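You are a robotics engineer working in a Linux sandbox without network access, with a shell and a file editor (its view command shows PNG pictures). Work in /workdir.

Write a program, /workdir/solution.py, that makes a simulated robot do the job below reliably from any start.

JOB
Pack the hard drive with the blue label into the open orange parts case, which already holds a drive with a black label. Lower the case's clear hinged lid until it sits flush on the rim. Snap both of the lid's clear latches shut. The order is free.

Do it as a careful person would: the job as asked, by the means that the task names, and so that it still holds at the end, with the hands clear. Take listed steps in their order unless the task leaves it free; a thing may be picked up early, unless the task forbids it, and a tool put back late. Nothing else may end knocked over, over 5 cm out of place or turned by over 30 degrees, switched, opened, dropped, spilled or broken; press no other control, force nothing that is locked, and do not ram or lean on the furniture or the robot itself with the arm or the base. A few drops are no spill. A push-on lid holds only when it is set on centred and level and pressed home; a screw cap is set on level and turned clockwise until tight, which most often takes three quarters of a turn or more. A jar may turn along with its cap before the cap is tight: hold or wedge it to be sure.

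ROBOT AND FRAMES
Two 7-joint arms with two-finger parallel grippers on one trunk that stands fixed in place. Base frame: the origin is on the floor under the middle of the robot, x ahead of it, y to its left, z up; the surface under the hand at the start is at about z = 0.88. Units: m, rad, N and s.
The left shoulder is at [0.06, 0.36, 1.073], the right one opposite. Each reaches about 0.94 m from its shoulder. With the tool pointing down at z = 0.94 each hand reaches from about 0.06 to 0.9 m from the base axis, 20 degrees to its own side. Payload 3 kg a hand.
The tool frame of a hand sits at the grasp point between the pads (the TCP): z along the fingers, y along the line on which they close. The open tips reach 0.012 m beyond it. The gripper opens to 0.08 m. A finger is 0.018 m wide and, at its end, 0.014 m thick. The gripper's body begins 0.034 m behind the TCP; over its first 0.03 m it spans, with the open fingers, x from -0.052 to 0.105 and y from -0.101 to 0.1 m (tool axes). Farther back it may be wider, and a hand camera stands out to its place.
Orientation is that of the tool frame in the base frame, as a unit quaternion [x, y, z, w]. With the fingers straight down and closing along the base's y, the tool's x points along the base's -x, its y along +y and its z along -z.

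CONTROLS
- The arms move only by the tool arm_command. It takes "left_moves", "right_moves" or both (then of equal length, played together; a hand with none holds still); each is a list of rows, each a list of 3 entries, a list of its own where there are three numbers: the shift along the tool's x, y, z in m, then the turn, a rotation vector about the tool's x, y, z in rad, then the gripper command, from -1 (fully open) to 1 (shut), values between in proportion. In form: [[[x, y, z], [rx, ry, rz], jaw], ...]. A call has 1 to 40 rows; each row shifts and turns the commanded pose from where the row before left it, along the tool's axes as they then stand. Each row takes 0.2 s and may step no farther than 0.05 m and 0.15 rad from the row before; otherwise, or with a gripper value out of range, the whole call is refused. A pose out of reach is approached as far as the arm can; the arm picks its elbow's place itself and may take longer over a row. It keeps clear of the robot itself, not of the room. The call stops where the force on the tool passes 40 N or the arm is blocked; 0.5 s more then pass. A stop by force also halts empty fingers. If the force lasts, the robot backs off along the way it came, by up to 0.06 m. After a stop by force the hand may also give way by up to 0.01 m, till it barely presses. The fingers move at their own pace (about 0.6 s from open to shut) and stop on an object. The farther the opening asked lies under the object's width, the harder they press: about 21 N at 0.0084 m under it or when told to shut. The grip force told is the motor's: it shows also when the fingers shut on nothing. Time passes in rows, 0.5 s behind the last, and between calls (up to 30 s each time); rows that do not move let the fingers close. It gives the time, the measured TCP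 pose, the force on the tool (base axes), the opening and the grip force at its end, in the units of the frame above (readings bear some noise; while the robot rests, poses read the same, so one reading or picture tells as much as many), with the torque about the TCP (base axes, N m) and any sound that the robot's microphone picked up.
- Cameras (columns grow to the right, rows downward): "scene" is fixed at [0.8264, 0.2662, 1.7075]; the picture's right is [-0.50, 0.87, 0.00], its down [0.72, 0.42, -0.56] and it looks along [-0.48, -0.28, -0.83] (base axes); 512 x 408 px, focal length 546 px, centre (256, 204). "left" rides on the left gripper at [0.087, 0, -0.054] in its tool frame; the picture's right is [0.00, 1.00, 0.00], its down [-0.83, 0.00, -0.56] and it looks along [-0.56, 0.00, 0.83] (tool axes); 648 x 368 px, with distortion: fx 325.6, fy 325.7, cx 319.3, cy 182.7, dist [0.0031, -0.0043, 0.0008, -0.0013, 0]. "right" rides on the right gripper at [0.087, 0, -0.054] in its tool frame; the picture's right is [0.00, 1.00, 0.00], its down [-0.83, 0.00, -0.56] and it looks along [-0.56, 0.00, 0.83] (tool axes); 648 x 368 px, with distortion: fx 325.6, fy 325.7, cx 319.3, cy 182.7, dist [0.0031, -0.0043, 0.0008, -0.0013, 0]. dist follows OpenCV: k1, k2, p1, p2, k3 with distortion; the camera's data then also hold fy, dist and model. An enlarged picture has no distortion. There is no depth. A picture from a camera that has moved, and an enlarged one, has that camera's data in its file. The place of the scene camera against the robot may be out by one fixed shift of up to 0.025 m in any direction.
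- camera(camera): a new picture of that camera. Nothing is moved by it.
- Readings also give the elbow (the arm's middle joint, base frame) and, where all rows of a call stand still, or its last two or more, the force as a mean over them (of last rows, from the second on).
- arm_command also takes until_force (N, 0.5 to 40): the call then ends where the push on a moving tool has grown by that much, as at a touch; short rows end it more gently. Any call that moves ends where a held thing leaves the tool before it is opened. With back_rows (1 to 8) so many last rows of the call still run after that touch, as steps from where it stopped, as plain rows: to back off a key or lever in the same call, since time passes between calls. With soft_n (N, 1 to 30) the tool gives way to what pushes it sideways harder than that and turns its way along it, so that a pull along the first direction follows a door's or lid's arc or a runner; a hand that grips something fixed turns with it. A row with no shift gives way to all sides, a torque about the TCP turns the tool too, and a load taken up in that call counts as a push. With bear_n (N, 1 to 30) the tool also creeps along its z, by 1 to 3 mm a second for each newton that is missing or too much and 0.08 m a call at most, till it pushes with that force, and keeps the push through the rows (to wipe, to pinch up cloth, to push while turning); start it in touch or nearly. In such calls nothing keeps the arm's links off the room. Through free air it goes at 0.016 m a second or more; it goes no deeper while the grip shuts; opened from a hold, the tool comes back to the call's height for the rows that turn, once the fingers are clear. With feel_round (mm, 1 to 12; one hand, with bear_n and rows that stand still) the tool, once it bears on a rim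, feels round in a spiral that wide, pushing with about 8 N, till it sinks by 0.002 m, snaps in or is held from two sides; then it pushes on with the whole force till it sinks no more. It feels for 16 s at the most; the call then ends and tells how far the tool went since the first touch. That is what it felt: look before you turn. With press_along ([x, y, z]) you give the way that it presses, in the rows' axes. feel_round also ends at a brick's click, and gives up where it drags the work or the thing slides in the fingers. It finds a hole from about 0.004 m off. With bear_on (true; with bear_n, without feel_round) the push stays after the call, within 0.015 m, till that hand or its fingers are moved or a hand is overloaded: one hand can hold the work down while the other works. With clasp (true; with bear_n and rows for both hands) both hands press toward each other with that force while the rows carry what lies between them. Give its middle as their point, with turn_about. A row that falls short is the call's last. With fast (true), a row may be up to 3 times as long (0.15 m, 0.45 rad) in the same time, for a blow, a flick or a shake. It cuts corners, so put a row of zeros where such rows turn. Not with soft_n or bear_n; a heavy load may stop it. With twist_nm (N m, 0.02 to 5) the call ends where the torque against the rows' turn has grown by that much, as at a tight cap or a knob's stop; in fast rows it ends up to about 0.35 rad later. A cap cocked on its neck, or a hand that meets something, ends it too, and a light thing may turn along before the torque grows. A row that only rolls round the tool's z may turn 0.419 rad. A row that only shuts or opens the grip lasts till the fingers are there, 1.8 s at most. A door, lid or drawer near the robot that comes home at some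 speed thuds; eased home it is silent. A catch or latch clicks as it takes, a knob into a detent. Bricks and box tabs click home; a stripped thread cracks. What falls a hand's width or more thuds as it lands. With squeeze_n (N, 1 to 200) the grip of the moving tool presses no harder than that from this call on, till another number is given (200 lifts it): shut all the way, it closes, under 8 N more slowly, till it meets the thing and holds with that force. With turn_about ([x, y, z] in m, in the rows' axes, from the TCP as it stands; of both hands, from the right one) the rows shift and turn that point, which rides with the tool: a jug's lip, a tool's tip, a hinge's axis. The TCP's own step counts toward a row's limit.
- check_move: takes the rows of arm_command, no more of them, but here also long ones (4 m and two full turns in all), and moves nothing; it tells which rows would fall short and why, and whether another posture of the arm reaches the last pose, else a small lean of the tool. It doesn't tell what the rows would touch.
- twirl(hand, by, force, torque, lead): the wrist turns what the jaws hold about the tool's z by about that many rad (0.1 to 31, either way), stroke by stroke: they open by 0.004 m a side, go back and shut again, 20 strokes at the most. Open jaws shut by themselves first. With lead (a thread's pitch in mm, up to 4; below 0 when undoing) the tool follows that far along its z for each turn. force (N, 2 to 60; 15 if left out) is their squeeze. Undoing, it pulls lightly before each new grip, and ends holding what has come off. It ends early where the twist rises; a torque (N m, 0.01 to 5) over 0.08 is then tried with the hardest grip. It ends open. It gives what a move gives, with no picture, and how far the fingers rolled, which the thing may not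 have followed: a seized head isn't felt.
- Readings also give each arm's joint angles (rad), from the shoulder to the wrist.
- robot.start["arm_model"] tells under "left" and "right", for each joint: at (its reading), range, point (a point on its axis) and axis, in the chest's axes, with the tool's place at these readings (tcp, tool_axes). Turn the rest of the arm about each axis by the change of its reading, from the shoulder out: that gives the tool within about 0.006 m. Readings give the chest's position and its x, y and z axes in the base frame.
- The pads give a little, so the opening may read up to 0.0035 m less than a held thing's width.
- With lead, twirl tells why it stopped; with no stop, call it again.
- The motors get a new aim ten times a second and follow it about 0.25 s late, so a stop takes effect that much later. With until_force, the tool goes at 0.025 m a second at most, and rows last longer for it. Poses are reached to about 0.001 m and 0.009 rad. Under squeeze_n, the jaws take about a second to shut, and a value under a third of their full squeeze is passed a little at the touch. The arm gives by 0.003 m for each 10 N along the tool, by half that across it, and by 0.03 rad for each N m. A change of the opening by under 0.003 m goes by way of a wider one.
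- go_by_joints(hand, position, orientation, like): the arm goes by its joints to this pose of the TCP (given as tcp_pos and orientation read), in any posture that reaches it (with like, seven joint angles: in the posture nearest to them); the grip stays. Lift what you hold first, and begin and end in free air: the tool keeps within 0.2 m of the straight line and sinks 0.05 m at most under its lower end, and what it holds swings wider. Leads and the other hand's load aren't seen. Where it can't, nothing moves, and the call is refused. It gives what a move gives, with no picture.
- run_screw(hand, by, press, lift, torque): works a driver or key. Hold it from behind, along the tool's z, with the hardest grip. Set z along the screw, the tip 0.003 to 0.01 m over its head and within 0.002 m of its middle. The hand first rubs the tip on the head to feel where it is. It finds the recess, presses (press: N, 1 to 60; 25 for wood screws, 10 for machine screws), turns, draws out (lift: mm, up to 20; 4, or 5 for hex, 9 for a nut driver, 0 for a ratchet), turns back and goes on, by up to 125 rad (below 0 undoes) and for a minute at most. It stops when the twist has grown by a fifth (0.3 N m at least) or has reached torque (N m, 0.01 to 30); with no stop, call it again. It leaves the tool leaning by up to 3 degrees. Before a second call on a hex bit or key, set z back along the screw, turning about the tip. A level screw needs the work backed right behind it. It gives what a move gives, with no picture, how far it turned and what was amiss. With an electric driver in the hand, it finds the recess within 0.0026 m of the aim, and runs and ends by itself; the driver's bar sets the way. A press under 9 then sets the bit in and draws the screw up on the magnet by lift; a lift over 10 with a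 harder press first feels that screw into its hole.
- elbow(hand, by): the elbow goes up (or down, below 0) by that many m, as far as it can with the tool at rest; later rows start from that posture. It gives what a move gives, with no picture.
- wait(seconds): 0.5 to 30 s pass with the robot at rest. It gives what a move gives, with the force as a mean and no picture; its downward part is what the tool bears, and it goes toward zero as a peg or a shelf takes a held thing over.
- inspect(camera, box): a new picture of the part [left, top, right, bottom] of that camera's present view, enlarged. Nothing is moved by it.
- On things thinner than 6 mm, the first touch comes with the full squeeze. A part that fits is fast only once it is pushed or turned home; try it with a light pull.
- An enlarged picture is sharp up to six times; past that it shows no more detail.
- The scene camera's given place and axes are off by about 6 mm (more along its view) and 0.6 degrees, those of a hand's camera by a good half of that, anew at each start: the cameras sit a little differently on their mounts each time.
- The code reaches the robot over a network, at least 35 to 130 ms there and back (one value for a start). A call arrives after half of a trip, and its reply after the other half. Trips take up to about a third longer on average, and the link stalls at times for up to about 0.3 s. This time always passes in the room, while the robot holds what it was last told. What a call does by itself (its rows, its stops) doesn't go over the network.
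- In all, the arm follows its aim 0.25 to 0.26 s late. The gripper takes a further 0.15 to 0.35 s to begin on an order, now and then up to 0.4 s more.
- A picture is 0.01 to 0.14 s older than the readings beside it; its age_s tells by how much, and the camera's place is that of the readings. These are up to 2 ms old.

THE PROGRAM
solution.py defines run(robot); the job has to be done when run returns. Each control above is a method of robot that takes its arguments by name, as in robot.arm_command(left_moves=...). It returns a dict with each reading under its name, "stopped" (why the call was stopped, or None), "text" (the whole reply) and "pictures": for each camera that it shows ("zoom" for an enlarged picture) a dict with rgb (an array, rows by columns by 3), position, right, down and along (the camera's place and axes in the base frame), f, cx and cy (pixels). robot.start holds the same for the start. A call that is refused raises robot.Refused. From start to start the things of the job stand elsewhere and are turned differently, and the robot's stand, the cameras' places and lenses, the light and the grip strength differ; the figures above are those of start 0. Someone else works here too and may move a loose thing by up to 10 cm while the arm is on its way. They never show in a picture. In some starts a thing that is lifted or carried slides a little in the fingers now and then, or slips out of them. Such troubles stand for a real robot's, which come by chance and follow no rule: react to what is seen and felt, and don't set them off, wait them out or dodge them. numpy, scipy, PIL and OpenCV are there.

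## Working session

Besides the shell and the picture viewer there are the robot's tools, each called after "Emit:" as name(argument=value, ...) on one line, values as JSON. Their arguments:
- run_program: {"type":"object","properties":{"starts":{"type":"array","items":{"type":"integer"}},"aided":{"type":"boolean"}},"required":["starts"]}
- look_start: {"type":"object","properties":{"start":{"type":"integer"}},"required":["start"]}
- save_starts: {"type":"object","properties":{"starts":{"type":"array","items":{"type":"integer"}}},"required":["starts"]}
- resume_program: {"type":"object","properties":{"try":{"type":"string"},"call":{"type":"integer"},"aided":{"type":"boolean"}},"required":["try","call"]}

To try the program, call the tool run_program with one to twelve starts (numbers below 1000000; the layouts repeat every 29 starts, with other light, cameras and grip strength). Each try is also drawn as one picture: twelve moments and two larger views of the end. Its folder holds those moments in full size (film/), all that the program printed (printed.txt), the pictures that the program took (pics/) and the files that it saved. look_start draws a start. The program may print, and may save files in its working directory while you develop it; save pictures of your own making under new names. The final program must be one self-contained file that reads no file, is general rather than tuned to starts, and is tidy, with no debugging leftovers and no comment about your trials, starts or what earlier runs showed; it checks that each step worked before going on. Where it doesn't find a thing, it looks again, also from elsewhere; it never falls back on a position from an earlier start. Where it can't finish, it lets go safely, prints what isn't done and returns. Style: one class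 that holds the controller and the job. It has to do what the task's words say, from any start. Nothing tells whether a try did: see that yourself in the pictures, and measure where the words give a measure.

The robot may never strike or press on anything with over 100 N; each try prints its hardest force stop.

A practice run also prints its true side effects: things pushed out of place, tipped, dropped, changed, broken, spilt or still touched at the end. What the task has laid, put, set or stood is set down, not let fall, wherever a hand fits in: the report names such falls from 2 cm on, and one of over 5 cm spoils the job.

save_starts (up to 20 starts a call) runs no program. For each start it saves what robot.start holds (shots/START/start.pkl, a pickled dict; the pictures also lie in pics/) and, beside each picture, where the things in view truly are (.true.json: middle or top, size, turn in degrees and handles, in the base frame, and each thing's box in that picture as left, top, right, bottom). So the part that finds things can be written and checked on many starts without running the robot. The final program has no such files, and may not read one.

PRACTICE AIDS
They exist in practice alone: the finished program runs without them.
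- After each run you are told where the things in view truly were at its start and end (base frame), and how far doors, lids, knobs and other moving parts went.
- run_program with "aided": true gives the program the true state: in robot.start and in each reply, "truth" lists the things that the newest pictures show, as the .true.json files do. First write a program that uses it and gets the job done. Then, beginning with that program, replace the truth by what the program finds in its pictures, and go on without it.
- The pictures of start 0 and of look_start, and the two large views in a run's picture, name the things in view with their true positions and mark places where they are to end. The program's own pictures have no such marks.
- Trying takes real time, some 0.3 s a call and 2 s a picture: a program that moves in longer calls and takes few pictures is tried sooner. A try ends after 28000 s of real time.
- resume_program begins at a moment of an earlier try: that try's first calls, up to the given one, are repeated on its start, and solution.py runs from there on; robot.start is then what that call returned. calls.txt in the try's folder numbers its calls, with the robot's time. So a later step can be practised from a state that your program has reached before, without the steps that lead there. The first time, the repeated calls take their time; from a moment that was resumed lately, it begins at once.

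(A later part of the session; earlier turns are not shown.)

```bash
cd /workdir; ls; ls dev; cat dev/p1.py
```

```text
dev
pics
runs
shots
solution.py
start0
tab.py
a1.py
a2.py
a3.py
base.py
data.py
e1.py
e2.py
e3.py
e4.py
e5.py
e6.py
e7.py
head.py
lay.py
logs.sh
meas.py
mont.py
p1.py
show.py
t1.py
t2.py
t3.py
t4.py
t5.py
vis.py
world.py
"""Packs the blue-labelled drive into the parts case, lowers the lid and snaps its latches.

Poses are 4 x 4 matrices. The frames of the case and of the drive lie in the middle of their
undersides, x along their length; the case's y points from the latches to the hinge.
"""
from types import SimpleNamespace

import cv2
import numpy as np
from scipy.linalg import block_diag
from scipy.spatial.transform import Rotation

HANDS = ("left", "right")
UP = np.array([0.0, 0.0, 1.0])
BENCH_Z = 0.88
CRUISE_Z = BENCH_Z + 0.24  # the fingertips clear the open lid
MAX_ROWS = 40

# The hand and the arm.
DOWNWARD = np.diag([-1.0, 1.0, -1.0])
OPEN = 0.08
TIP = 0.012
FINGER = 0.014
CAMERA = np.array([0.087, 0.0, -0.054])
CAMERA_TILT = np.radians(34)
MOUNT_DOUBT = np.diag([0.003, 0.003, 0.007, 0.006, 0.006, 0.006])
UPPER_ARM, FOREARM, FOREARM_KINK = 0.327, 0.393, 0.21
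WRIST_LENGTH, WRIST_OFFSET = 0.207, 0.088

# The drive and its grip.
DRIVE = np.array([0.100, 0.070, 0.0095])
LABEL_HALF = np.array([0.035, 0.026, 0.0])
LABEL_MIDDLE = np.array([0.006, 0.0, 0.009])
LEAN = np.radians(12)  # keeps the hand's body off the open lid
GRASP_Z = 0.014  # the TCP's height when the leaning fingertips touch down

# The case.
RIM_HALF = np.array([0.0984, 0.0543, 0.0])
RIM_Z = 0.0455
STACK_Z = 0.0135  # the top of the drive that is already in it
HINGE = np.array([0.0, 0.0585, 0.050])
LID_TOP_Z = 0.055
LATCH_X = 0.061
LATCH_PIVOT = np.array([0.0, -0.0605, 0.052])
LATCH_REACH = 0.143  # from the hinge to the tip of an open latch
FORK = 0.04  # the opening with which the fingers straddle the lid
CASE_BOXES = np.array([[(-0.105, -0.062, 0), (0.105, -0.054, 0.046)],
                       [(-0.105, -0.062, 0), (-0.096, 0.062, 0.046)],
                       [(0.096, -0.062, 0), (0.105, 0.062, 0.046)],
                       [(-0.105, 0.055, 0), (0.105, 0.072, 0.168)],
                       [(-0.082, 0.055, 0), (0.082, 0.068, 0.194)]])

# How far a fit may shift and turn a thing in its own frame.
LEVEL = (0.02, 0.02, 0.001, 0.0, 0.0, 0.2)
ANYHOW = (0.02, 0.02, 0.02, 0.4, 0.4, 0.2)
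IN_HAND = (0.005, 0.002, 0.006, 0.05, 0.15, 0.03)


# Geometry

def pose(position=(0, 0, 0), turn=(0, 0, 0)):
    frame = np.eye(4)
    frame[:3, :3] = Rotation.from_rotvec(turn).as_matrix()
    frame[:3, 3] = position
    return frame


def tool_pose(position, yaw, lean=0.0):
    """Fingers down. At yaw 0 the camera is on the robot's side; the hand leans to that side."""
    frame = pose(position, yaw * UP) @ pose(turn=(0, -lean, 0))
    frame[:3, :3] = frame[:3, :3] @ DOWNWARD
    return frame


def gaze(target, yaw, tilt, distance):
    """The tool pose from which the hand's camera sees the target a little above the fingers."""
    frame = tool_pose((0, 0, 0), yaw, tilt - CAMERA_TILT)
    sight = CAMERA_TILT - 0.08
    frame[:3, 3] = target - distance * frame[:3, :3] @ (-np.sin(sight), 0, np.cos(sight))
    return frame @ pose(-CAMERA)


def raised(frame, by):
    return pose(UP * by) @ frame


def at_height(frame, z):
    return raised(frame, z - frame[2, 3])


def place(frame, points):
    return np.asarray(points) @ frame[:3, :3].T + frame[:3, 3]


def relative(frame, points):
    return (np.asarray(points) - frame[:3, 3]) @ frame[:3, :3]


def apart(one, other):
    return np.linalg.norm(one[:3, 3] - other[:3, 3])


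def wrap(angle):
    return (angle + np.pi) % (2 * np.pi) - np.pi


def heading(frame):
    return np.arctan2(frame[1, 0], frame[0, 0])


def yaw_and_lean(tool):
    turn = Rotation.from_matrix(tool[:3, :3] @ DOWNWARD)
    _, _, z, w = turn.as_quat()
    yaw = wrap(2 * np.arctan2(z, w))
    return yaw, (Rotation.from_rotvec(-yaw * UP) * turn).as_rotvec()


def yaw_of(tool):
    return yaw_and_lean(tool)[0]


def upright(tool, z):
    return tool_pose((tool[0, 3], tool[1, 3], z), yaw_of(tool))


def line(start, goal, step=0.035, turn=None):
    """Tool poses, one a row, on the straight way to the goal, turning by that much in yaw."""
    (yaw, lean), (goal_yaw, goal_lean) = yaw_and_lean(start), yaw_and_lean(goal)
    turn = wrap(goal_yaw - yaw) if turn is None else turn
    swing = abs(turn) + np.linalg.norm(goal_lean - lean)
    count = int(max(apart(start, goal) / step, swing / 0.14)) + 1
    return [pose(start[:3, 3] * (1 - t) + goal[:3, 3] * t, (yaw + t * turn) * UP)
            @ pose(turn=lean * (1 - t) + goal_lean * t) @ tool_pose((0, 0, 0), 0)
            for t in np.arange(1, count + 1) / count]


def block(low, high, pitch=0.012):
    """Points on the faces of a box."""
    axes = [np.linspace(a, b, int(np.ceil((b - a) / pitch)) + 1) for a, b in zip(low, high)]
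    grid = np.stack(np.meshgrid(*axes), -1).reshape(-1, 3)
    return grid[(np.isclose(grid, low) | np.isclose(grid, high)).any(1)]


HAND_POINTS = np.vstack([
    block((-0.018, -0.101, -0.045), (0.018, 0.101, -0.032)),
    block((-0.032, -0.104, -0.107), (0.032, 0.104, -0.06), 0.02),
    block((-0.046, -0.06, -0.25), (0.07, 0.06, -0.107), 0.025),
    block((-0.052, -0.018, -0.08), (-0.025, 0.018, -0.043)),
    block((0.03, -0.014, -0.09), (0.107, 0.014, -0.046)),
    *[block((-0.01, 0.04, -0.032), (0.01, 0.065, -0.015)) * (1, side, 1) for side in (1, -1)],
    *[block((-0.009, 0.04, -0.015), (0.009, 0.054, TIP)) * (1, side, 1) for side in (1, -1)]])
DRIVE_POINTS = block(-DRIVE * (0.5, 0.5, 0), DRIVE * (0.5, 0.5, 1))


def lift_needed(case, points, margin):
    """How far the points must rise to pass over the open case with that margin."""
    local = relative(case, points)[:, None]
    gap = np.maximum(CASE_BOXES[:, 0] - local, local - CASE_BOXES[:, 1])
    over = np.linalg.norm(np.maximum(gap[..., :2], 0), axis=2) < margin
    return np.max((CASE_BOXES[:, 1, 2] + margin - local[..., 2])[over], initial=0.0)


def over_opening(case, points, slack=0.0):
    return bool((np.abs(relative(case, points))[..., :2] < RIM_HALF[:2] + slack).all())


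def strain(shoulder, tools):
    """How near the poses take an arm to full stretch, a full fold or a straight wrist; 1 is at it."""
    worst = 0.0
    for tool in tools:
        fingers = tool[:3, 2]
        wrist = tool[:3, 3] - WRIST_LENGTH * fingers - shoulder
        outward = wrist - (wrist @ fingers) * fingers
        wrist -= WRIST_OFFSET * outward / np.linalg.norm(outward)
        span, level = np.linalg.norm(wrist), np.linalg.norm(wrist[:2])
        cosine = (span ** 2 + FOREARM ** 2 - UPPER_ARM ** 2) / (2 * span * FOREARM)
        forearm = np.arctan2(wrist[2], level) - np.arccos(min(cosine, 1)) - FOREARM_KINK
        bend = forearm - np.arctan2(fingers[2], fingers[:2] @ wrist[:2] / level)
        worst = max(worst, (span - 0.55) / 0.145, (0.33 - span) / 0.12, (0.8 - bend) / 0.9)
    return worst


# Vision

def outline(middle, half, corner, pitch=0.004):
    """Points on the straight parts of a level rectangle's sides, and their outward normals."""
    points, normals = [], []
    for normal in np.array([(1.0, 0, 0), (-1, 0, 0), (0, 1, 0), (0, -1, 0)]):
        along = np.cross(UP, normal)
        reach = abs(along @ half) - corner
        for t in np.linspace(-reach, reach, int(2 * reach / pitch) + 1):
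            points.append(middle + normal * half + t * along)
            normals.append(normal)
    return np.array(points), np.array(normals)


def shape(edge, fill, *outlines):
    """An outline across which a view's edge image falls and its fill image goes from 1 to 0."""
    points, normals = (np.vstack(parts) for parts in zip(*outlines))
    return SimpleNamespace(edge=edge, fill=fill, points=points, normals=normals)


RIM = shape("warmth", "orange", outline(UP * RIM_Z, RIM_HALF, 0.018))
LABEL = shape("coolness", "blue", outline(LABEL_MIDDLE, LABEL_HALF, 0.004, 0.003))
LID_PANELS = shape("darkness", "shade",
                   outline((-0.0415, 0, LID_TOP_Z), (0.0525, 0.042, 0), 0.009),
                   outline((0.064, 0, LID_TOP_Z), (0.024, 0.042, 0), 0.009))


def view_of(picture, mount):
    """A picture's camera, corrected by its mount's error, and the images in which things show."""
    frame = np.eye(4)
    frame[:3] = np.column_stack([picture[key] for key in ("right", "down", "along", "position")])
    lens = np.array([[picture["f"], 0, picture["cx"]],
                     [0, picture.get("fy", picture["f"]), picture["cy"]], [0, 0, 1]], float)
    rgb = cv2.GaussianBlur(np.asarray(picture["rgb"], np.float32), (0, 0), 0.7)
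    red, green, blue = cv2.split(rgb)
    darkness = -np.log(green + 10)
    images = {"rgb": rgb, "warmth": (red - blue) / 255, "coolness": (blue - red) / 255,
              "darkness": darkness,
              "orange": np.clip(((red - green) / (red + 10) - 0.28) / 0.16, 0, 1),
              "blue": np.clip(((blue - red) / (blue + 10) - 0.18) / 0.16, 0, 1),
              "shade": np.clip(0.5 + 15 * (darkness - cv2.GaussianBlur(darkness, (0, 0), 5)), 0, 1)}
    return SimpleNamespace(frame=frame @ mount, lens=lens, images=images,
                           dist=np.array(picture.get("dist", np.zeros(5)), float))


def project(view, points, correction=np.eye(4)):
    local = relative(view.frame @ correction, points)
    x, y = np.moveaxis(np.clip(local[..., :2] / np.maximum(local[..., 2:], 1e-3), -2, 2), -1, 0)
    k1, k2, p1, p2, k3 = view.dist
    square = x * x + y * y
    radial = 1 + square * (k1 + square * (k2 + square * k3))
    bent = np.stack([x * radial + 2 * p1 * x * y + p2 * (square + 2 * x * x),
                     y * radial + 2 * p2 * x * y + p1 * (square + 2 * y * y)], -1)
    return bent * np.diag(view.lens)[:2] + view.lens[:2, 2]


def sample(view, image, pixels):
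    """An image's values at a list or grid of pixels; NaN outside the picture."""
    grid = np.array(pixels, np.float32, ndmin=3)
    values = cv2.remap(view.images[image], grid, None, cv2.INTER_LINEAR,
                       borderMode=cv2.BORDER_CONSTANT, borderValue=(np.nan,) * 3)
    return values if np.ndim(pixels) == 3 else values[0]


def colour(view, frame, points):
    return np.median(sample(view, "rgb", project(view, place(frame, points))), axis=0)


def patch(xs, ys, z):
    grid = np.meshgrid(np.linspace(*xs, 9), np.linspace(*ys, 9), [z])
    return np.stack(grid, -1).reshape(-1, 3)


def behind_lid(view, case, points):
    """Which points of the case the open lid hides."""
    eye = relative(case, view.frame[:3, 3])
    hidden = (points[:, 1] > 0.05) & (eye[1] > 0.045)
    for y in (0.057, 0.072):
        share = (y - points[:, 1]) / (eye[1] - points[:, 1] + 1e-9)
        crossing = points + share[:, None] * (eye - points)
        hidden |= (share > 0) & (crossing[:, 2] < 0.196) & (abs(crossing[:, 0]) < 0.11)
    return hidden


def search(views, thing, middle, extent, yaws, pitch=0.003):
    """The best match of a level shape within the extent round the middle: (score, frame)."""
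    xs, ys = (np.arange(c - e, c + e, pitch) for c, e in zip(middle, extent))
    grid = np.stack(np.meshgrid(xs, ys, [BENCH_Z + thing.points[0, 2]], indexing="ij"), -1)[:, :, 0]
    tops = np.array([sample(view, thing.fill, project(view, grid)) for view in views])
    top = (np.nansum(tops, 0) / np.maximum(np.isfinite(tops).sum(0), 1)).astype(np.float32)
    radius = int(np.linalg.norm(thing.points[:, :2], axis=1).max() / pitch) + 3
    matches = []
    for yaw in yaws:
        kernel = np.zeros((2 * radius + 1,) * 2, np.float32)
        for side in (-1, 1):
            ring = place(pose(turn=yaw * UP), thing.points + 0.004 * side * thing.normals)
            cells = np.round(ring[:, :2] / pitch).astype(int) + radius
            np.add.at(kernel, tuple(cells.T), -side / len(ring))
        scores = cv2.filter2D(top, -1, kernel, borderType=cv2.BORDER_REPLICATE)
        row, column = np.unravel_index(scores.argmax(), scores.shape)
        matches.append((scores[row, column], xs[row], ys[column], yaw))
    score, x, y, yaw = max(matches)
    return score, pose((x, y, BENCH_Z), yaw * UP)


def trace(view, thing, frame, correction, reach):
    """Looks for the shape's edge within reach (m) of where each of its points should show."""
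    pixels, ahead, outside = (project(view, place(frame, thing.points + 1e-3 * way), correction)
                              for way in (0, np.cross(UP, thing.normals), thing.normals))
    across = (ahead - pixels)[:, ::-1] * (1, -1)
    across *= np.sign((across * (outside - pixels)).sum(1, keepdims=True))
    across /= np.linalg.norm(across, axis=1, keepdims=True) + 1e-9
    scale = view.lens[0, 0] / max(apart(view.frame, frame), 0.05)
    steps = np.arange(-reach * scale - 2.5, reach * scale + 2.5, 0.5)
    profile = sample(view, thing.edge, pixels[:, None] + steps[:, None] * across[:, None])
    fall = np.nan_to_num(profile[:, :-4] - profile[:, 4:])
    peak = np.clip(fall.argmax(1), 1, fall.shape[1] - 2)
    before, at, after = (fall[np.arange(len(peak)), peak + k] for k in (-1, 0, 1))
    refinement = np.clip((before - after) / np.minimum(before - 2 * at + after, -1e-6), -1, 1)
    found = pixels + (steps[peak + 2] + 0.25 * refinement)[:, None] * across
    inner, outer = (sample(view, thing.fill, found + side * across) for side in (-2.8, 2.8))
    visible = np.isfinite(sample(view, thing.edge, pixels))
    if thing is RIM:
        visible &= ~behind_lid(view, frame, thing.points)
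    good = visible & (at > 0.04) & (inner > 0.5) & (outer < 0.5)
    return SimpleNamespace(view=view, points=thing.points[good], found=found[good],
                           across=across[good], visible=visible.sum(), noise=0.4 + 0.0004 * scale)


def fit(views, thing, frame, freedom, reach, doubt=np.zeros((6, 6))):
    """Fits a shape's pose to its edges in the views and, as far as it is in doubt, the camera's mount.

    The result's shares tell for each view how much of the visible outline lies on an edge.
    """
    basis = block_diag(np.diag(freedom), doubt, 0.5)
    values = np.zeros(13)

    def unpack(values):
        x = basis @ values
        return frame @ pose(x[:3], x[3:6]), pose(x[6:9], x[9:12]), x[12]

    def misfits(values):
        moved, correction, bleed = unpack(values)
        return [(((project(t.view, place(moved, t.points), correction) - t.found) * t.across).sum(1)
                 - bleed) / t.noise for t in traces]

    for span in (reach, reach / 2, 0.001, 0.001):
        traces = [trace(view, thing, *unpack(values)[:2], span) for view in views]
        errors = np.concatenate(misfits(values))
        slopes = np.column_stack([(np.concatenate(misfits(values + 1e-3 * unit)) - errors) / 1e-3
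                                  for unit in np.eye(13)])
        for width in (1 + 500 * span, 1 + 150 * span, 1):
            weights = 0.25 / (1 + (errors / width) ** 2)
            information = slopes.T @ (slopes * weights[:, None]) + np.eye(13)
            change = np.linalg.solve(information, slopes.T @ (weights * errors) + values)
            values, errors = values - change, errors - slopes @ change
    moved, correction, _ = unpack(values)
    shares = [(abs(e) < 1.5).sum() / max(t.visible, len(thing.points) / 3)
              for e, t in zip(misfits(values), traces)]
    covariance = (basis @ np.linalg.inv(information) @ basis.T)[6:12, 6:12]
    return SimpleNamespace(frame=moved, shares=np.array(shares), correction=correction,
                           doubt=np.linalg.cholesky(covariance + 1e-10 * np.eye(6)))


def with_hinge_behind(views, case):
    """Of the case's two headings, the one in which its orange inside is not seen through the lid."""
    points = RIM.points - 0.005 * RIM.normals

    def clash(frame):
        total = 0.0
        for view in views:
            hidden = behind_lid(view, frame, points) & (points[:, 1] < 0.045)
            total += np.nansum(sample(view, "orange", project(view, place(frame, points)))[hidden] - 0.3)
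        return total

    return min(case, case @ pose(turn=np.pi * UP), key=clash)


def stack_x(views, case):
    """Where along the case a second drive rests well on the one that is in it."""
    points = patch((-0.08, 0.08), (-0.02, 0.02), STACK_Z)
    orange = np.array([sample(view, "orange", project(view, place(case, points))) for view in views])
    covered = 1 - np.nan_to_num(orange).max(0)
    return 0.5 * (covered @ points[:, 0]) / max(covered.sum(), 1)


def with_right_end(views, drive):
    """Of the two drives that would carry this label, the one whose wide margin is seen."""
    def margin_break(frame):
        breaks = [np.linalg.norm(colour(view, frame, patch((-0.048, -0.042), (-0.025, 0.025), DRIVE[2]))
                                 - colour(view, frame, patch((-0.036, -0.032), (-0.025, 0.025), DRIVE[2])))
                  for view in views]
        return np.array(breaks)

    other = drive @ pose((2 * LABEL_MIDDLE[0], 0, 0), np.pi * UP)
    return other if np.nansum(margin_break(drive) - margin_break(other)) > 0 else drive


def label_poses(view):
    """Rough poses of a drive for each blue quadrangle that could be its label on or near the bench."""
    corners = LABEL_HALF * [(1, 1, 0), (1, -1, 0), (-1, -1, 0), (-1, 1, 0)]
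    mask = cv2.morphologyEx(np.uint8(view.images["blue"] > 0.5), cv2.MORPH_CLOSE, np.ones((3, 3)))
    for contour in cv2.findContours(mask, cv2.RETR_EXTERNAL, cv2.CHAIN_APPROX_SIMPLE)[0]:
        hull = cv2.convexHull(contour)
        quadrangle = cv2.approxPolyDP(hull, 0.04 * cv2.arcLength(hull, True), True)
        if cv2.contourArea(hull) < 300 or len(quadrangle) != 4:
            continue
        for first in (0, 1):
            pixels = np.roll(quadrangle, first, axis=0).astype(float)
            _, turns, shifts, _ = cv2.solvePnPGeneric(corners, pixels, view.lens, view.dist,
                                                      flags=cv2.SOLVEPNP_IPPE)
            for turn, shift in zip(turns, shifts):
                label = view.frame @ pose(shift.ravel(), turn.ravel())
                if label[2, 2] > 0.3 and -0.08 < label[2, 3] - BENCH_Z < 0.1:
                    yield label


def drive_in(view):
    """The pose of the blue-labelled drive in a view, or None. A level pose is preferred."""
    eye = view.frame[:3, 3]
    best, best_score = None, 0.75
    for label in label_poses(view):
        guesses = [(label, ANYHOW, 0.1)]
        for z in BENCH_Z + LABEL_MIDDLE[2] + np.array([0, STACK_Z]):
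            middle = eye + (label[:3, 3] - eye) * (z - eye[2]) / (label[2, 3] - eye[2])
            guesses.append((pose(middle, heading(label) * UP), LEVEL, 0.0))
        for guess, freedom, handicap in guesses:
            found = fit([view], LABEL, guess @ pose(-LABEL_MIDDLE), freedom, 0.005)
            margin = colour(view, found.frame, LABEL.points + 0.005 * LABEL.normals)
            metal = np.ptp(margin) < 0.36 * margin.max()
            score = found.shares[0] - handicap - abs(found.frame[2, 3] - BENCH_Z)
            if metal and score > best_score and -0.01 < found.frame[2, 3] - BENCH_Z < 0.07:
                best, best_score = found.frame, score
    return None if best is None else with_right_end([view], best)


def latch_sticks_out(view, case, x):
    """Whether an open latch's tab shows in front of the shut lid, by the colour steps at its sides."""
    steps = []
    for side in (-1, 1):
        tab, beside = (colour(view, case, patch(x + side * np.array(xs), (-0.077, -0.069), LATCH_PIVOT[2]))
                       for xs in ((0.007, 0.012), (0.021, 0.026)))
        steps.append((tab - beside) / max(tab.max(), beside.max()))
    return min(np.linalg.norm(step) for step in steps) > 0.1
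```

```bash
cd /workdir; cat dev/a3.py; cat dev/t5.py; cat dev/data.py; cat dev/show.py; cat dev/logs.sh
```

```text
import pickle
np.set_printoptions(precision=4, suppress=True, linewidth=160)
_f=open('log.txt','w')
def say(*a): _f.write(' '.join(map(str,a))+'\n'); _f.flush()
CRUISE_Z=0.24
GRASP_Z=0.015
LEAN=np.radians(12)
CAMERA_TILT=np.radians(34)
def gaze(target, yaw, tilt, distance):
    frame=tool_pose((0,0,0),yaw,tilt-CAMERA_TILT)
    frame[:3,3]=target-distance*frame[:3,:3]@[-np.sin(CAMERA_TILT-.08),0,np.cos(CAMERA_TILT-.08)]
    return frame@pose(-CAMERA)
def line(start, goal, step=0.035, turn=None):
    (yaw0,lean0),(yaw1,lean1)=split_yaw(start),split_yaw(goal)
    turn = wrap(yaw1-yaw0) if turn is None else turn
    n = int(max(np.linalg.norm(goal[:3,3]-start[:3,3])/step, (abs(turn)+np.linalg.norm(lean1-lean0))/0.14))+1
    return between(start, goal, np.arange(1,n+1)/n, turn)
class Job:
    def __init__(self, robot):
        self.robot = robot; self.state = robot.start
        self.aim = {h: self.measured(h) for h in ('left','right')}
        self.jaw = {'left': -1.0, 'right': -1.0}
        self.model = robot.start['arm_model']; self.heard=[]; self.log=[]; self.T={}; self.hand='left'; self.calibrated=set()
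    def measured(self, hand=None):
        hand=hand or self.hand
        return pose(self.state[hand+'_tcp_pos'], Rotation.from_quat(self.state[hand+'_orientation']).as_rotvec())
    def rows(self, start, frames):
        steps=[np.linalg.inv(a)@b for a,b in zip([start]+frames,frames)]
        return {self.hand+'_moves':[[s[:3,3].tolist(),turn_of(s).tolist(),self.jaw[self.hand]] for s in steps]}
    def play(self, frames, **options):
        hand=self.hand
        for i in range(0, len(frames), 40):
            part = frames[i:i+40]
            self.state = self.robot.arm_command(**self.rows(self.aim[hand], part), **options)
            if self.state.get('heard'): self.heard.append(self.state['heard']); say('  heard', self.state['heard'])
            x=[l for l in self.state['text'].split('\n') if not l.startswith(('time','left_','right_','chest','left joints','right joints','heard','stops so'))]
            if x and 'until_force' not in options: say('  X',self.state['time'],x)
            if self.state['stopped'] or 'out of reach' in self.state['text']:
                self.aim[hand] = self.measured(); return False
            self.aim[hand] = part[-1]
        e=np.linalg.inv(self.aim[hand])@self.measured()
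        if np.linalg.norm(e[:3,3])>.008 or np.linalg.norm(turn_of(e))>.025: say('  off',e[:3,3],turn_of(e))
        return True
    def move(self, goal, step=0.035, **o):
        return self.play(line(self.aim[self.hand], goal, step), **o)
    def settle(self):
        aim=self.aim[self.hand]; es=[]
        for k in range(4):
            e=(aim-self.measured())[:3,3]; es.append(np.round(-e*1e3,1))
            if np.linalg.norm(e)<.001 or k==3: break
            self.aim[self.hand]=pose(-.6*e)@aim; self.play([aim])
        say('  settle mm',*es)
    def wrist_angle(self, frame):
        m=self.model[self.hand]; sh=np.array(m['point'][0]); w=frame[:3,3]-.2*frame[:3,2]
        return np.sign(m['axis'][6][2])*(split_yaw(frame)[0]-np.arctan2(w[1]-sh[1],w[0]-sh[0]))
    def winding(self, frame):
        return wrap(self.wrist_angle(frame)-np.mean(self.model[self.hand]['range'][6]))
    def turn_to(self, start, goal, w0=None):
        m=self.model[self.hand]; s=np.sign(m['axis'][6][2])
        w=self.state[self.hand+'_joint angles'][6]-np.mean(m['range'][6]) if w0 is None else w0
        w+=wrap(self.winding(start)-w)
        t=wrap(split_yaw(goal)[0]-split_yaw(start)[0])
        return t+2*np.pi*round((s*(self.winding(goal)-w)-t)/(2*np.pi))
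    def route(self, goal):
        a=self.aim[self.hand]; safe=BENCH_Z+CRUISE_Z
        a1,g1=[f if f[2,3]>safe-.003 else tool_pose((*f[:2,3],safe),split_yaw(f)[0]) for f in (a,goal)]
        return (line(a,a1) if a1 is not a else [])+line(a1,g1,.045,self.turn_to(a1,g1))+(line(g1,goal) if g1 is not goal else [])
    def fly(self, goal): return self.play(self.route(goal))
    def reach(self, frames):
        k=len(frames)//39+1; f=frames[::-1][::k][::-1]
        t=self.robot.check_move(**self.rows(self.aim[self.hand],f))['text']
        if 'short' in t: say('  ',len(f),t[:25],t[t.index('('):][:70])
        return 'short' not in t
    def grip(self, opening):
        self.jaw[self.hand]=float(np.clip(1-opening/.04,-1,1)); self.play([self.aim[self.hand]])
    def park(self):
        a=self.aim[self.hand]; low=at_height(a,BENCH_Z+CRUISE_Z); s=1 if self.hand=='left' else -1
        g=tool_pose((.24,s*.56,BENCH_Z+CRUISE_Z),0)
        self.play(line(a,low)+line(low,g,.045,self.turn_to(low,g)))
    def use(self, hand):
        if hand!=self.hand: self.park(); self.hand=hand
    def look(self, tag, cam=None):
        cam=cam or self.hand
        r=self.robot.camera(camera=cam); t=r['truth']; p=r['pictures'][cam]
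        self.log.append(dict(tag=tag,cam=cam,pic=p,truth=t,tool=self.measured(),opening=self.state.get(self.hand+'_opening')))
        self.take(t,tag); self.log[-1]['T']=dict(self.T); return p
    def take(self,t,tag):
        for x in t:
            n=x['name']
            if n=='hard drive':
                if abs(x['centre'][2]-.889)<.0007 and x['tilt']==0: n='black'
                elif x['centre'][0]>.7 and x['centre'][1]>.1: continue
            if n in('hard drive','black','orange parts case','parts case lid','left case latch','right case latch'):
                v=x.get('now') if 'now' in x else (x.get('centre',x.get('top')),x['yaw'],x.get('tilt'))
                if n in self.T and self.T[n]!=v and n!='black' and not(n=='hard drive' and tag in('carry','over','down','over2') ) and not('latch' in n and abs(self.T[n]-v)<1): say('  T',tag,n,self.T[n],'->',v)
                self.T[n]=v
    def case(self):
        c,y,_=self.T['orange parts case']; return pose((c[0],c[1],BENCH_Z),(0,0,np.radians(y)))
    def drive(self):
        c,y,_=self.T['hard drive']; return pose((c[0],c[1],BENCH_Z),(0,0,np.radians(y)))
    def facing(self, p):
        sh=self.model[self.hand]['point'][0]; return np.arctan2(p[1]-sh[1],p[0]-sh[0])
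    def view(self, target, yaw, tilts, distance, tag):
        for tilt in tilts:
            way=self.route(gaze(target,yaw,tilt,distance))
            if self.reach(way):
                self.play(way); self.look(tag); return True
        return False
    def calib(self):
        if self.hand in self.calibrated: return
        self.calibrated.add(self.hand)
        c=place(self.case(),UP*RIM_Z); az=self.facing(c); s=np.sign(self.model[self.hand]['axis'][6][2])
        for k,(dy,tilts) in enumerate([(0,(.2,.4,.6)),(1.4,(.45,.3)),(-1.4,(.45,.3)),(-2.8,(.35,.1))]):
            self.view(c,az+s*dy,tilts,.33,'cal%d'%k)
    def inhand(self,tag):
        self.look(tag); dc,dy,dt=self.T['hard drive']; m=self.measured(); hand=self.hand
        off=np.linalg.inv(m)@[*dc,1]; say('in hand',tag,self.state['time'],np.round(off[:3]*1e3,1),'tilt',dt,'z',round(dc[2]-.885,3),'open',self.state[hand+'_opening'],self.state[hand+'_grip_force']); return off
    def carry(self, case, grasp, held, goal, turn):
        pts=np.vstack([HAND_POINTS,place(held,DRIVE_POINTS)]); best=None
        end=at_height(goal,grasp[2,3]); lo=min(grasp[0,3],goal[0,3])-.03; hi=max(grasp[0,3],goal[0,3]+.08)
        vias=[(grasp[:3,3]+end[:3,3])/2]+[place(case,(r*np.cos(a),r*np.sin(a),GRASP_Z)) for r in(.12,.22) for a in np.arange(-6,2)*np.pi/5]
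        for via in vias:
            if not lo<=via[0]<=hi: continue
            for share in(.5,1):
                mid=between(grasp,end,[share],turn)[0]; mid[:3,3]=via
                flat=[grasp]+line(grasp,mid,.025,turn*share)+line(mid,end,.025,turn*(1-share)); hs=[]
                for f in flat:
                    for h in np.arange(.03,.25,.015):
                        if clearance(case,place(raised(f,h),pts))>.012: break
                    hs.append(h)
                hs=np.array(hs); n=len(hs); pad=np.pad(hs,1,mode='edge'); hs=np.maximum.reduce([pad[:-2],pad[1:-1],pad[2:]])
                hs=np.array([(hs-.03*abs(np.arange(n)-i)).max() for i in range(n)])
                cost=hs.max()+.002*n
                if best is None or cost<best[0]: best=(cost,[raised(f,h) for f,h in zip(flat,hs)],hs.max())
        _,way,top=best
        return line(grasp,way[0],.015)+way[1:],top
    def run(self):
        self.take(self.robot.start['truth'],'start')
        self.use('right'); self.view(np.array([.52,-.03,BENCH_Z]),0,(.45,),.52,'survey')
        c=self.case()[:3,3]; d=self.drive()[:3,3]
        far=lambda h:max(np.linalg.norm((p-self.model[h]['point'][0])[:2]) for p in(c,d))
        say(self.T)
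        for attempt in range(6):
            for hand in sorted(('left','right'),key=far):
                self.use(hand); self.calib()
                case=self.case(); drive=self.drive(); opts=[]
                hover=case@tool_pose((-.022,-.012,STACK_Z+GRASP_Z),np.pi/2,LEAN)
                for flip in(0,np.pi):
                    g=drive@tool_pose((0,0,GRASP_Z),flip,LEAN); held=np.linalg.inv(g)@drive
                    turn=self.turn_to(g,hover,self.winding(g))
                    cl=clearance(case,place(g,HAND_POINTS))
                    way,top=self.carry(case,g,held,hover,turn)
                    ok=self.reach(self.route(g)+way+[hover])
                    opts.append((-ok*10-min(cl,.03)*100+abs(turn)*.1+top+max(0,abs(self.winding(g))-2.4)*3,flip,turn,cl,top,ok))
                say(hand,'opts',*np.array(opts)); _,flip,turn,cl,top,ok=min(opts)
                if ok: break
            else: return say('NO REACH')
            g=drive@tool_pose((0,0,GRASP_Z),flip,LEAN); c=drive[:3,3]
            self.grip(.08); moved=False
            for tag,h,lean in(('drive_high',CRUISE_Z,-.15),('drive_mid',.11,0),('drive_low',.045,LEAN)):
                f=drive@tool_pose((0,0,h),flip,lean)
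                self.fly(f) if tag=='drive_high' else self.move(f)
                self.look(tag); moved=np.linalg.norm(self.drive()[:3,3]-c)>.002
                if moved: break
            if not moved:
                self.settle()
                if not self.move(g,until_force=5): say('early touch',self.measured()[2,3])
                self.look('drive_at'); moved=np.linalg.norm(self.drive()[:3,3]-c)>.002
            if moved:
                say('MOVED',self.state['time'],self.drive()[:3,3]-c)
                self.fly(drive@tool_pose((0,0,.3),flip,-.15)); self.look('again'); continue
            held=np.linalg.inv(g)@self.drive()
            self.grip(0); self.inhand('gripped')
            case=self.case(); hover=case@tool_pose((-.022,-.012,STACK_Z+GRASP_Z),np.pi/2,LEAN)
            way,top=self.carry(case,g,held,hover,self.turn_to(g,hover))
            for i in range(0,len(way),6):
                ok=self.play(way[i:i+6]); self.inhand('carry')
                if not ok: break
            if not ok or self.state[hand+'_opening']<.06:
                say('LOST'); self.grip(.08); self.fly(at_height(self.aim[hand],BENCH_Z+.3)@pose(turn=(0,.35,0))); self.look('lost'); self.look('lost','scene'); continue
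            for h in (.05,.045):
                off=self.inhand('over'); case=self.case()
                goal=case@tool_pose((-.022,0,STACK_Z+GRASP_Z),np.pi/2,LEAN)
                goal=goal@pose((held@[0,0,.005,1]-off)[:3]*[1,0,1])
                self.move(raised(goal,h))
            self.settle(); self.inhand('over2')
            self.move(raised(goal,-.004),until_force=4); say('down',self.measured()[2,3]-goal[2,3],self.state[hand+'_force']); self.inhand('down')
            self.grip(.078); self.move(raised(self.aim[hand],.05),step=.02)
            self.move(at_height(self.aim[hand],BENCH_Z+.24)); self.grip(.08)
            self.view(place(case,(0,0,RIM_Z)),split_yaw(goal)[0],(.3,.5),.33,'placed')
            break
        self.lid()
    def fork(self,t,lx,side,w=.04):
        th=np.radians(t); a=np.radians(np.interp(t,[10,30,70,92],[35,15,15,0]))
        e=np.array([0,-np.cos(th),np.sin(th)]); n=np.array([0,np.sin(th),np.cos(th)])
        Y=np.array([0,np.cos(a),np.sin(a)]); Z=np.array([0,np.sin(a),-np.cos(a)])
        push=HINGE+[lx,0,0]+.107*e+.004*n-Y*w/2-Z*TIP
        bear=HINGE+[lx,0,0]+.143*e-.004*n+Y*w/2-Z*(TIP-.012)
        k=np.interp(t,[22,32],[1,0])
        return self.case0@pose(push*(1-k)+bear*k,(a,0,0))@tool_pose((0,0,0),side*np.pi)
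    def lid(self):
        self.case0=case=self.case(); ok=False
        for hand in sorted(('left','right'),key=lambda h:h!=self.hand):
            self.use(hand); sh=np.array(self.model[hand]['point'][0])
            lx=min((-LATCH_X,LATCH_X),key=lambda x:abs(np.linalg.norm((place(case,(x,-.1,0))-sh)[:2])-.5))
            for side in sorted((0,1),key=lambda k:abs(self.winding(case@tool_pose((0,0,0),k*np.pi)))):
                way=[self.fork(t,lx,side) for t in np.arange(92,-1,-4)]
                ok=self.reach(self.route(way[0])+way+line(way[-1],self.fork(0,-lx,side)))
                if ok: break
            if ok: break
        else: return say('NO LID REACH')
        say('lid',hand,side,lx); self.calib(); self.case0=case=self.case()
        def ori(p,a): return case@pose(p,(a,0,0))@tool_pose((0,0,0),side*np.pi)
        fork=lambda t:self.fork(t,lx,side)
        s0=pose(case[:3,1]*.008)@fork(92)
        self.fly(raised(s0,.08)); self.look('lid_above')
        self.move(raised(s0,.05)); self.grip(.04); self.settle()
        self.move(s0,step=.01); self.look('lid_in')
        def arc(a,b,s=3): return [fork(t) for t in np.arange(a,b-.1,-s)]
        self.play(arc(92,44)); self.settle(); self.look('lid44')
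        self.play(arc(42,10,2)); self.settle(); self.play(arc(9,3,1)); self.look('lid3')
        self.play(arc(2.75,-3,.25),until_force=4); say('lid end',bool(self.state['stopped']),(self.measured()-fork(0))[:3,3])
        self.move(pose(-case[:3,1]*.025+UP*.012)@self.aim[hand],step=.004)
        self.move(raised(self.aim[hand],.05)); self.look('lid_out'); self.grip(.08)
        c=place(case,(0,-.01,.05)); self.view(c,split_yaw(s0)[0],(.3,.5),.3,'closed'); case=self.case(); self.grip(0)
        self.fly(ori((0,-.048,.052+.02+TIP),0)); self.move(ori((0,-.048,.045+TIP),0),until_force=5); say('lid top',self.measured()[2,3]-TIP-BENCH_Z)
        self.move(ori((0,-.048,.052+.02+TIP),0))
        al=np.radians(25); Y=np.array([0,np.cos(al),np.sin(al)]); Z=np.array([0,np.sin(al),-np.cos(al)])
        for x in(-LATCH_X,LATCH_X):
            case=self.case()
            def corner(v,z): return ori(LATCH_PIVOT+[x,v,z]-Y*.014-Z*TIP,al)
            self.move(corner(-.012,.03)); self.move(corner(-.012,.012)); self.settle()
            way=[corner(-.012,.008)]+[corner(-.012,z) for z in np.arange(.004,-.0161,-.004)]+[corner(v,-.019) for v in np.arange(-.010,-.0019,.002)]
            self.play(way); self.look('latch')
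            self.move(corner(-.012,-.019)); self.move(corner(-.02,.03))
        self.grip(.08); self.view(c,split_yaw(s0)[0],(.3,.5),.3,'end')
        self.view(c,split_yaw(case@DOWN4)[0]+np.pi/2,(.6,.8),.3,'end_front')
        say('end',self.state['time'],self.T)
DOWN4=tool_pose((0,0,0),0)
def run(robot):
    j=Job(robot)
    try: j.run()
    finally: pickle.dump(j.log,open('log.pkl','wb'))
import sys,time; sys.path.insert(0,'/workdir/dev')
exec(open('/workdir/dev/p1.py').read()); from data import *
np.set_printoptions(precision=2,suppress=True,linewidth=170,sign=' ')
def tcase(e):
    c,y,_=e['T']['orange parts case']; return pose((c[0],c[1],.88),(0,0,np.radians(y)))
def tdrive(e):
    c,y,_=e['T']['hard drive']; return pose((c[0],c[1],c[2]-.005),(0,0,np.radians(y)))
def err(T,F):
    d=np.linalg.inv(T)@F; return np.r_[d[:3,3]*1e3,np.degrees(heading(d))]
YAWS=np.arange(0,np.pi,.06)
def calib(L,hand):
    V=[view_of(e['pic'],np.eye(4)) for e in L if e['cam']==hand and e['tag'][:3]=='cal']
    if len(V)<3: return None
    e=[e for e in L if e['cam']==hand and e['tag'][:3]=='cal'][0]; T=tcase(e)
    sc,C=search(V,RIM,T[:2,3]+[.03,-.03],(.2,.2),YAWS); C=with_hinge_behind(V,C); f=fit(V,RIM,C,LEVEL,.01,MOUNT_DOUBT)
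    f.T=T; f.sc=sc; f.V=V; return f
if __name__=='__main__':
  for name,L in each(sys.argv[1:] or('018','019')):
    t=time.time(); v=view_of(L[0]['pic'],np.eye(4)); sc,C=search([v],RIM,(.52,0),(.35,.6),YAWS); t1=time.time(); D=drive_in(v); t2=time.time()
    e=err(tcase(L[0]),C); print(name[4:],'survey %.2f'%sc,e[:2].round(),'drive',None if D is None else err(tdrive(L[0]),D).round(),'t %.2f %.2f'%(t1-t,t2-t1))
    for hand in HANDS:
        f=calib(L,hand)
        if f: print('    ',hand[0],'%.2f'%f.sc,f.shares,err(f.T,f.frame),f.correction[:3,3]*1e3,'stack %.3f'%stack_x(f.V,f.frame))
import pickle,glob,numpy as np
def runs(pats=('018','019')):
    out=[]
    for p in pats:
        for f in sorted(glob.glob(f'/workdir/runs/{p}_*/log.pkl'),key=lambda f:int(f.split('start')[1].split('/')[0])):
            out.append((f.split('/')[3],f))
    return out
def each(pats=('018','019')):
    for n,f in runs(pats): yield n,pickle.load(open(f,'rb'))
import pickle,sys,glob
from PIL import Image,ImageDraw
def load(n): return pickle.load(open(glob.glob(f'/workdir/runs/{int(n):03d}_*/log.pkl')[0],'rb'))
def grid(items,cols=3,scale=1,out='/workdir/pics/v.png'):
    ims=[]
    for tag,a in items:
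        i=Image.fromarray(a); i=i.resize((int(i.width*scale),int(i.height*scale)),Image.LANCZOS); ImageDraw.Draw(i).text((4,4),tag,fill=(255,255,0)); ims.append(i)
    w=max(i.width for i in ims); h=max(i.height for i in ims)
    m=Image.new('RGB',(w*cols,h*((len(ims)+cols-1)//cols)))
    for k,i in enumerate(ims): m.paste(i,(w*(k%cols),h*(k//cols)))
    m.save(out)
if __name__=='__main__':
    L=load(sys.argv[1]); tags=sys.argv[4:]
    grid([(f"{k} {e['tag']}",e['pic']['rgb']) for k,e in enumerate(L) if e['tag'] in tags or str(k) in tags],int(sys.argv[2]),float(sys.argv[3]))
#!/bin/bash
# usage: logs.sh RUN pattern
for d in $(ls -d /workdir/runs/$1_* | sort -t t -k4 -n); do echo "== $(basename $d)"; grep -E "$2" $d/log.txt | cut -c1-${3:-150}; done
```

```bash
cd /workdir; python dev/t5.py 2>&1 | cut -c1-150; cat dev/t4.py | head -40
```

```text
start1 survey 0.75 [-0.  1.] drive [-1. -1. -0.  0.] t 0.43 0.07
     r 0.80 [ 1.  1.  1.  1.] [ 0.81 -0.45  0.11  0.15] [-1.88 -1.35  1.56] stack -0.020
start2 survey 0.79 [-16.  -6.] drive [-2. -3. -0. -0.] t 0.42 0.06
     r 0.60 [ 1.  1.  1.  1.] [ 1.16  0.43 -0.1   0.14] [ 2.83 -0.52 -2.44] stack -0.013
start4 survey 0.62 [-4.  3.] drive [ 1.  4. -0.  1.] t 0.42 0.09
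     r 0.84 [ 1.  1.  1.  1.] [-1.02  0.45 -0.09  0.6 ] [ 0.12  0.62 -3.63] stack -0.020
start5 survey 0.84 [ 5.  2.] drive [-1.  3.  0. -0.] t 0.43 0.06
     l 0.66 [ 1.    1.    1.    0.87] [ 0.7  -0.01 -0.12  0.07] [-2.54 -0.18  4.15] stack -0.020
     r 0.79 [ 1.  1.  1.  1.] [ 0.5  -1.19  0.14 -0.08] [-0.79  0.79  6.01] stack -0.020
start6 survey 0.98 [ 3. -6.] drive [ 3. -5. -0.  1.] t 0.42 0.09
     r 0.70 [ 1.    1.    0.62  1.  ] [  0.24  -0.82   0.31 179.76] [-2.47  1.52  1.32] stack 0.020
start7 survey 0.55 [ 4.  2.] drive [ 2. -0. -0.  0.] t 0.42 0.06
     l 0.80 [ 1.    1.    0.86  1.  ] [ 0.85 -0.24  0.1  -0.6 ] [ 0.11  0.02 -2.14] stack -0.019
     r 0.98 [ 1.  1.  1.  1.] [ 0.81 -1.18  0.05 -0.13] [ 0.03  0.7   3.94] stack -0.020
start8 survey 0.35 [23. -2.] drive [ 0.  3.  0.  1.] t 0.30 0.04
     r 0.86 [ 1.  1.  1.  1.] [ 1.09  0.17 -0.1   0.62] [-0.27 -1.3   4.12] stack -0.020
start9 survey 0.98 [-1.  3.] drive [-1.  1. -0.  1.] t 0.29 0.04
     r 0.69 [ 1.  1.  1.  1.] [-1.03 -0.61 -0.11  0.1 ] [ 2.55  0.07 -3.02] stack -0.018
start11 survey 0.71 [-2. -4.] drive [-4. -3. -0.  1.] t 0.29 0.05
     r 0.66 [ 1.  1.  1.  1.] [ 0.95 -1.13 -0.38 -0.31] [ 1.79  2.07  0.96] stack -0.019
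start15 survey 0.82 [-1. -4.] drive [-2. -2. -0.  0.] t 0.29 0.03
     l 0.91 [ 1.    1.    1.    0.65] [  -1.27    0.06   -0.07 -179.65] [ 1.33 -0.37  0.73] stack 0.020
start16 survey 0.64 [ 1. -0.] drive [ 2. -0. -0. -0.] t 0.29 0.07
     r 0.90 [ 1.  1.  1.  1.] [ 0.51  0.61 -0.57  0.31] [ 0.92  1.11 -1.09] stack -0.020
start22 survey 0.64 [-0.  8.] drive [-5.  1.  0.  1.] t 0.30 0.08
     l 0.64 [ 1.  1.  1.  1.] [-1.22 -0.16 -0.53  0.34] [-3.23 -1.34 -1.58] stack -0.017
     r 0.60 [ 1.    0.78  1.    1.  ] [-1.07  0.49  1.42  0.55] [-2.   -1.7   8.78] stack -0.020
start25 survey 0.94 [ 2.  8.] drive [-4.  3. -0. -1.] t 0.29 0.07
     l 0.81 [ 1.    1.    1.    0.64] [   0.43    0.37    0.46 -179.38] [-1.38 -1.91  4.45] stack 0.020
     r 0.52 [ 1.    0.87  1.    1.  ] [ 1.08  0.35  0.21 -0.18] [ 1.27 -2.87 -1.92] stack -0.020
import sys; sys.path.insert(0,'/workdir/dev')
from t2 import *; from show import grid
def lidpose(e):
    t={x['name']:x for x in e['truth']}; lid=t['parts case lid']; c=np.array(lid['centre'])
    l,r=[np.array(t[k+' case latch']['pivot']) for k in('left','right')]; u=r-l; yaw=np.arctan2(u[1],u[0])
    return pose((c[0],c[1],.88),(0,0,yaw))
if __name__=='__main__':
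  it=[]; acc=[]
  for name,L in each():
    M=mounts(L); row=[]
    for e in L:
        if e['tag'] in('closed','end'):
            v=view_of(e['pic']); m=M[e['cam']][0]; C=lidpose(e)
            gx,gy=np.meshgrid(np.arange(-.13,.13,.001),np.arange(.08,-.11,-.001)); G=np.stack([gx,gy,gx*0+.055],-1)
            top=np.nan_to_num(sample(v['rgb'],project(v,place(C,G),m))); it.append((name[9:]+e['tag'],top.astype(np.uint8)))
            if e['tag']=='closed': acc.append(top)
  grid(it[:23]+[('mean',np.mean(acc,0).astype(np.uint8))],6,1)
```

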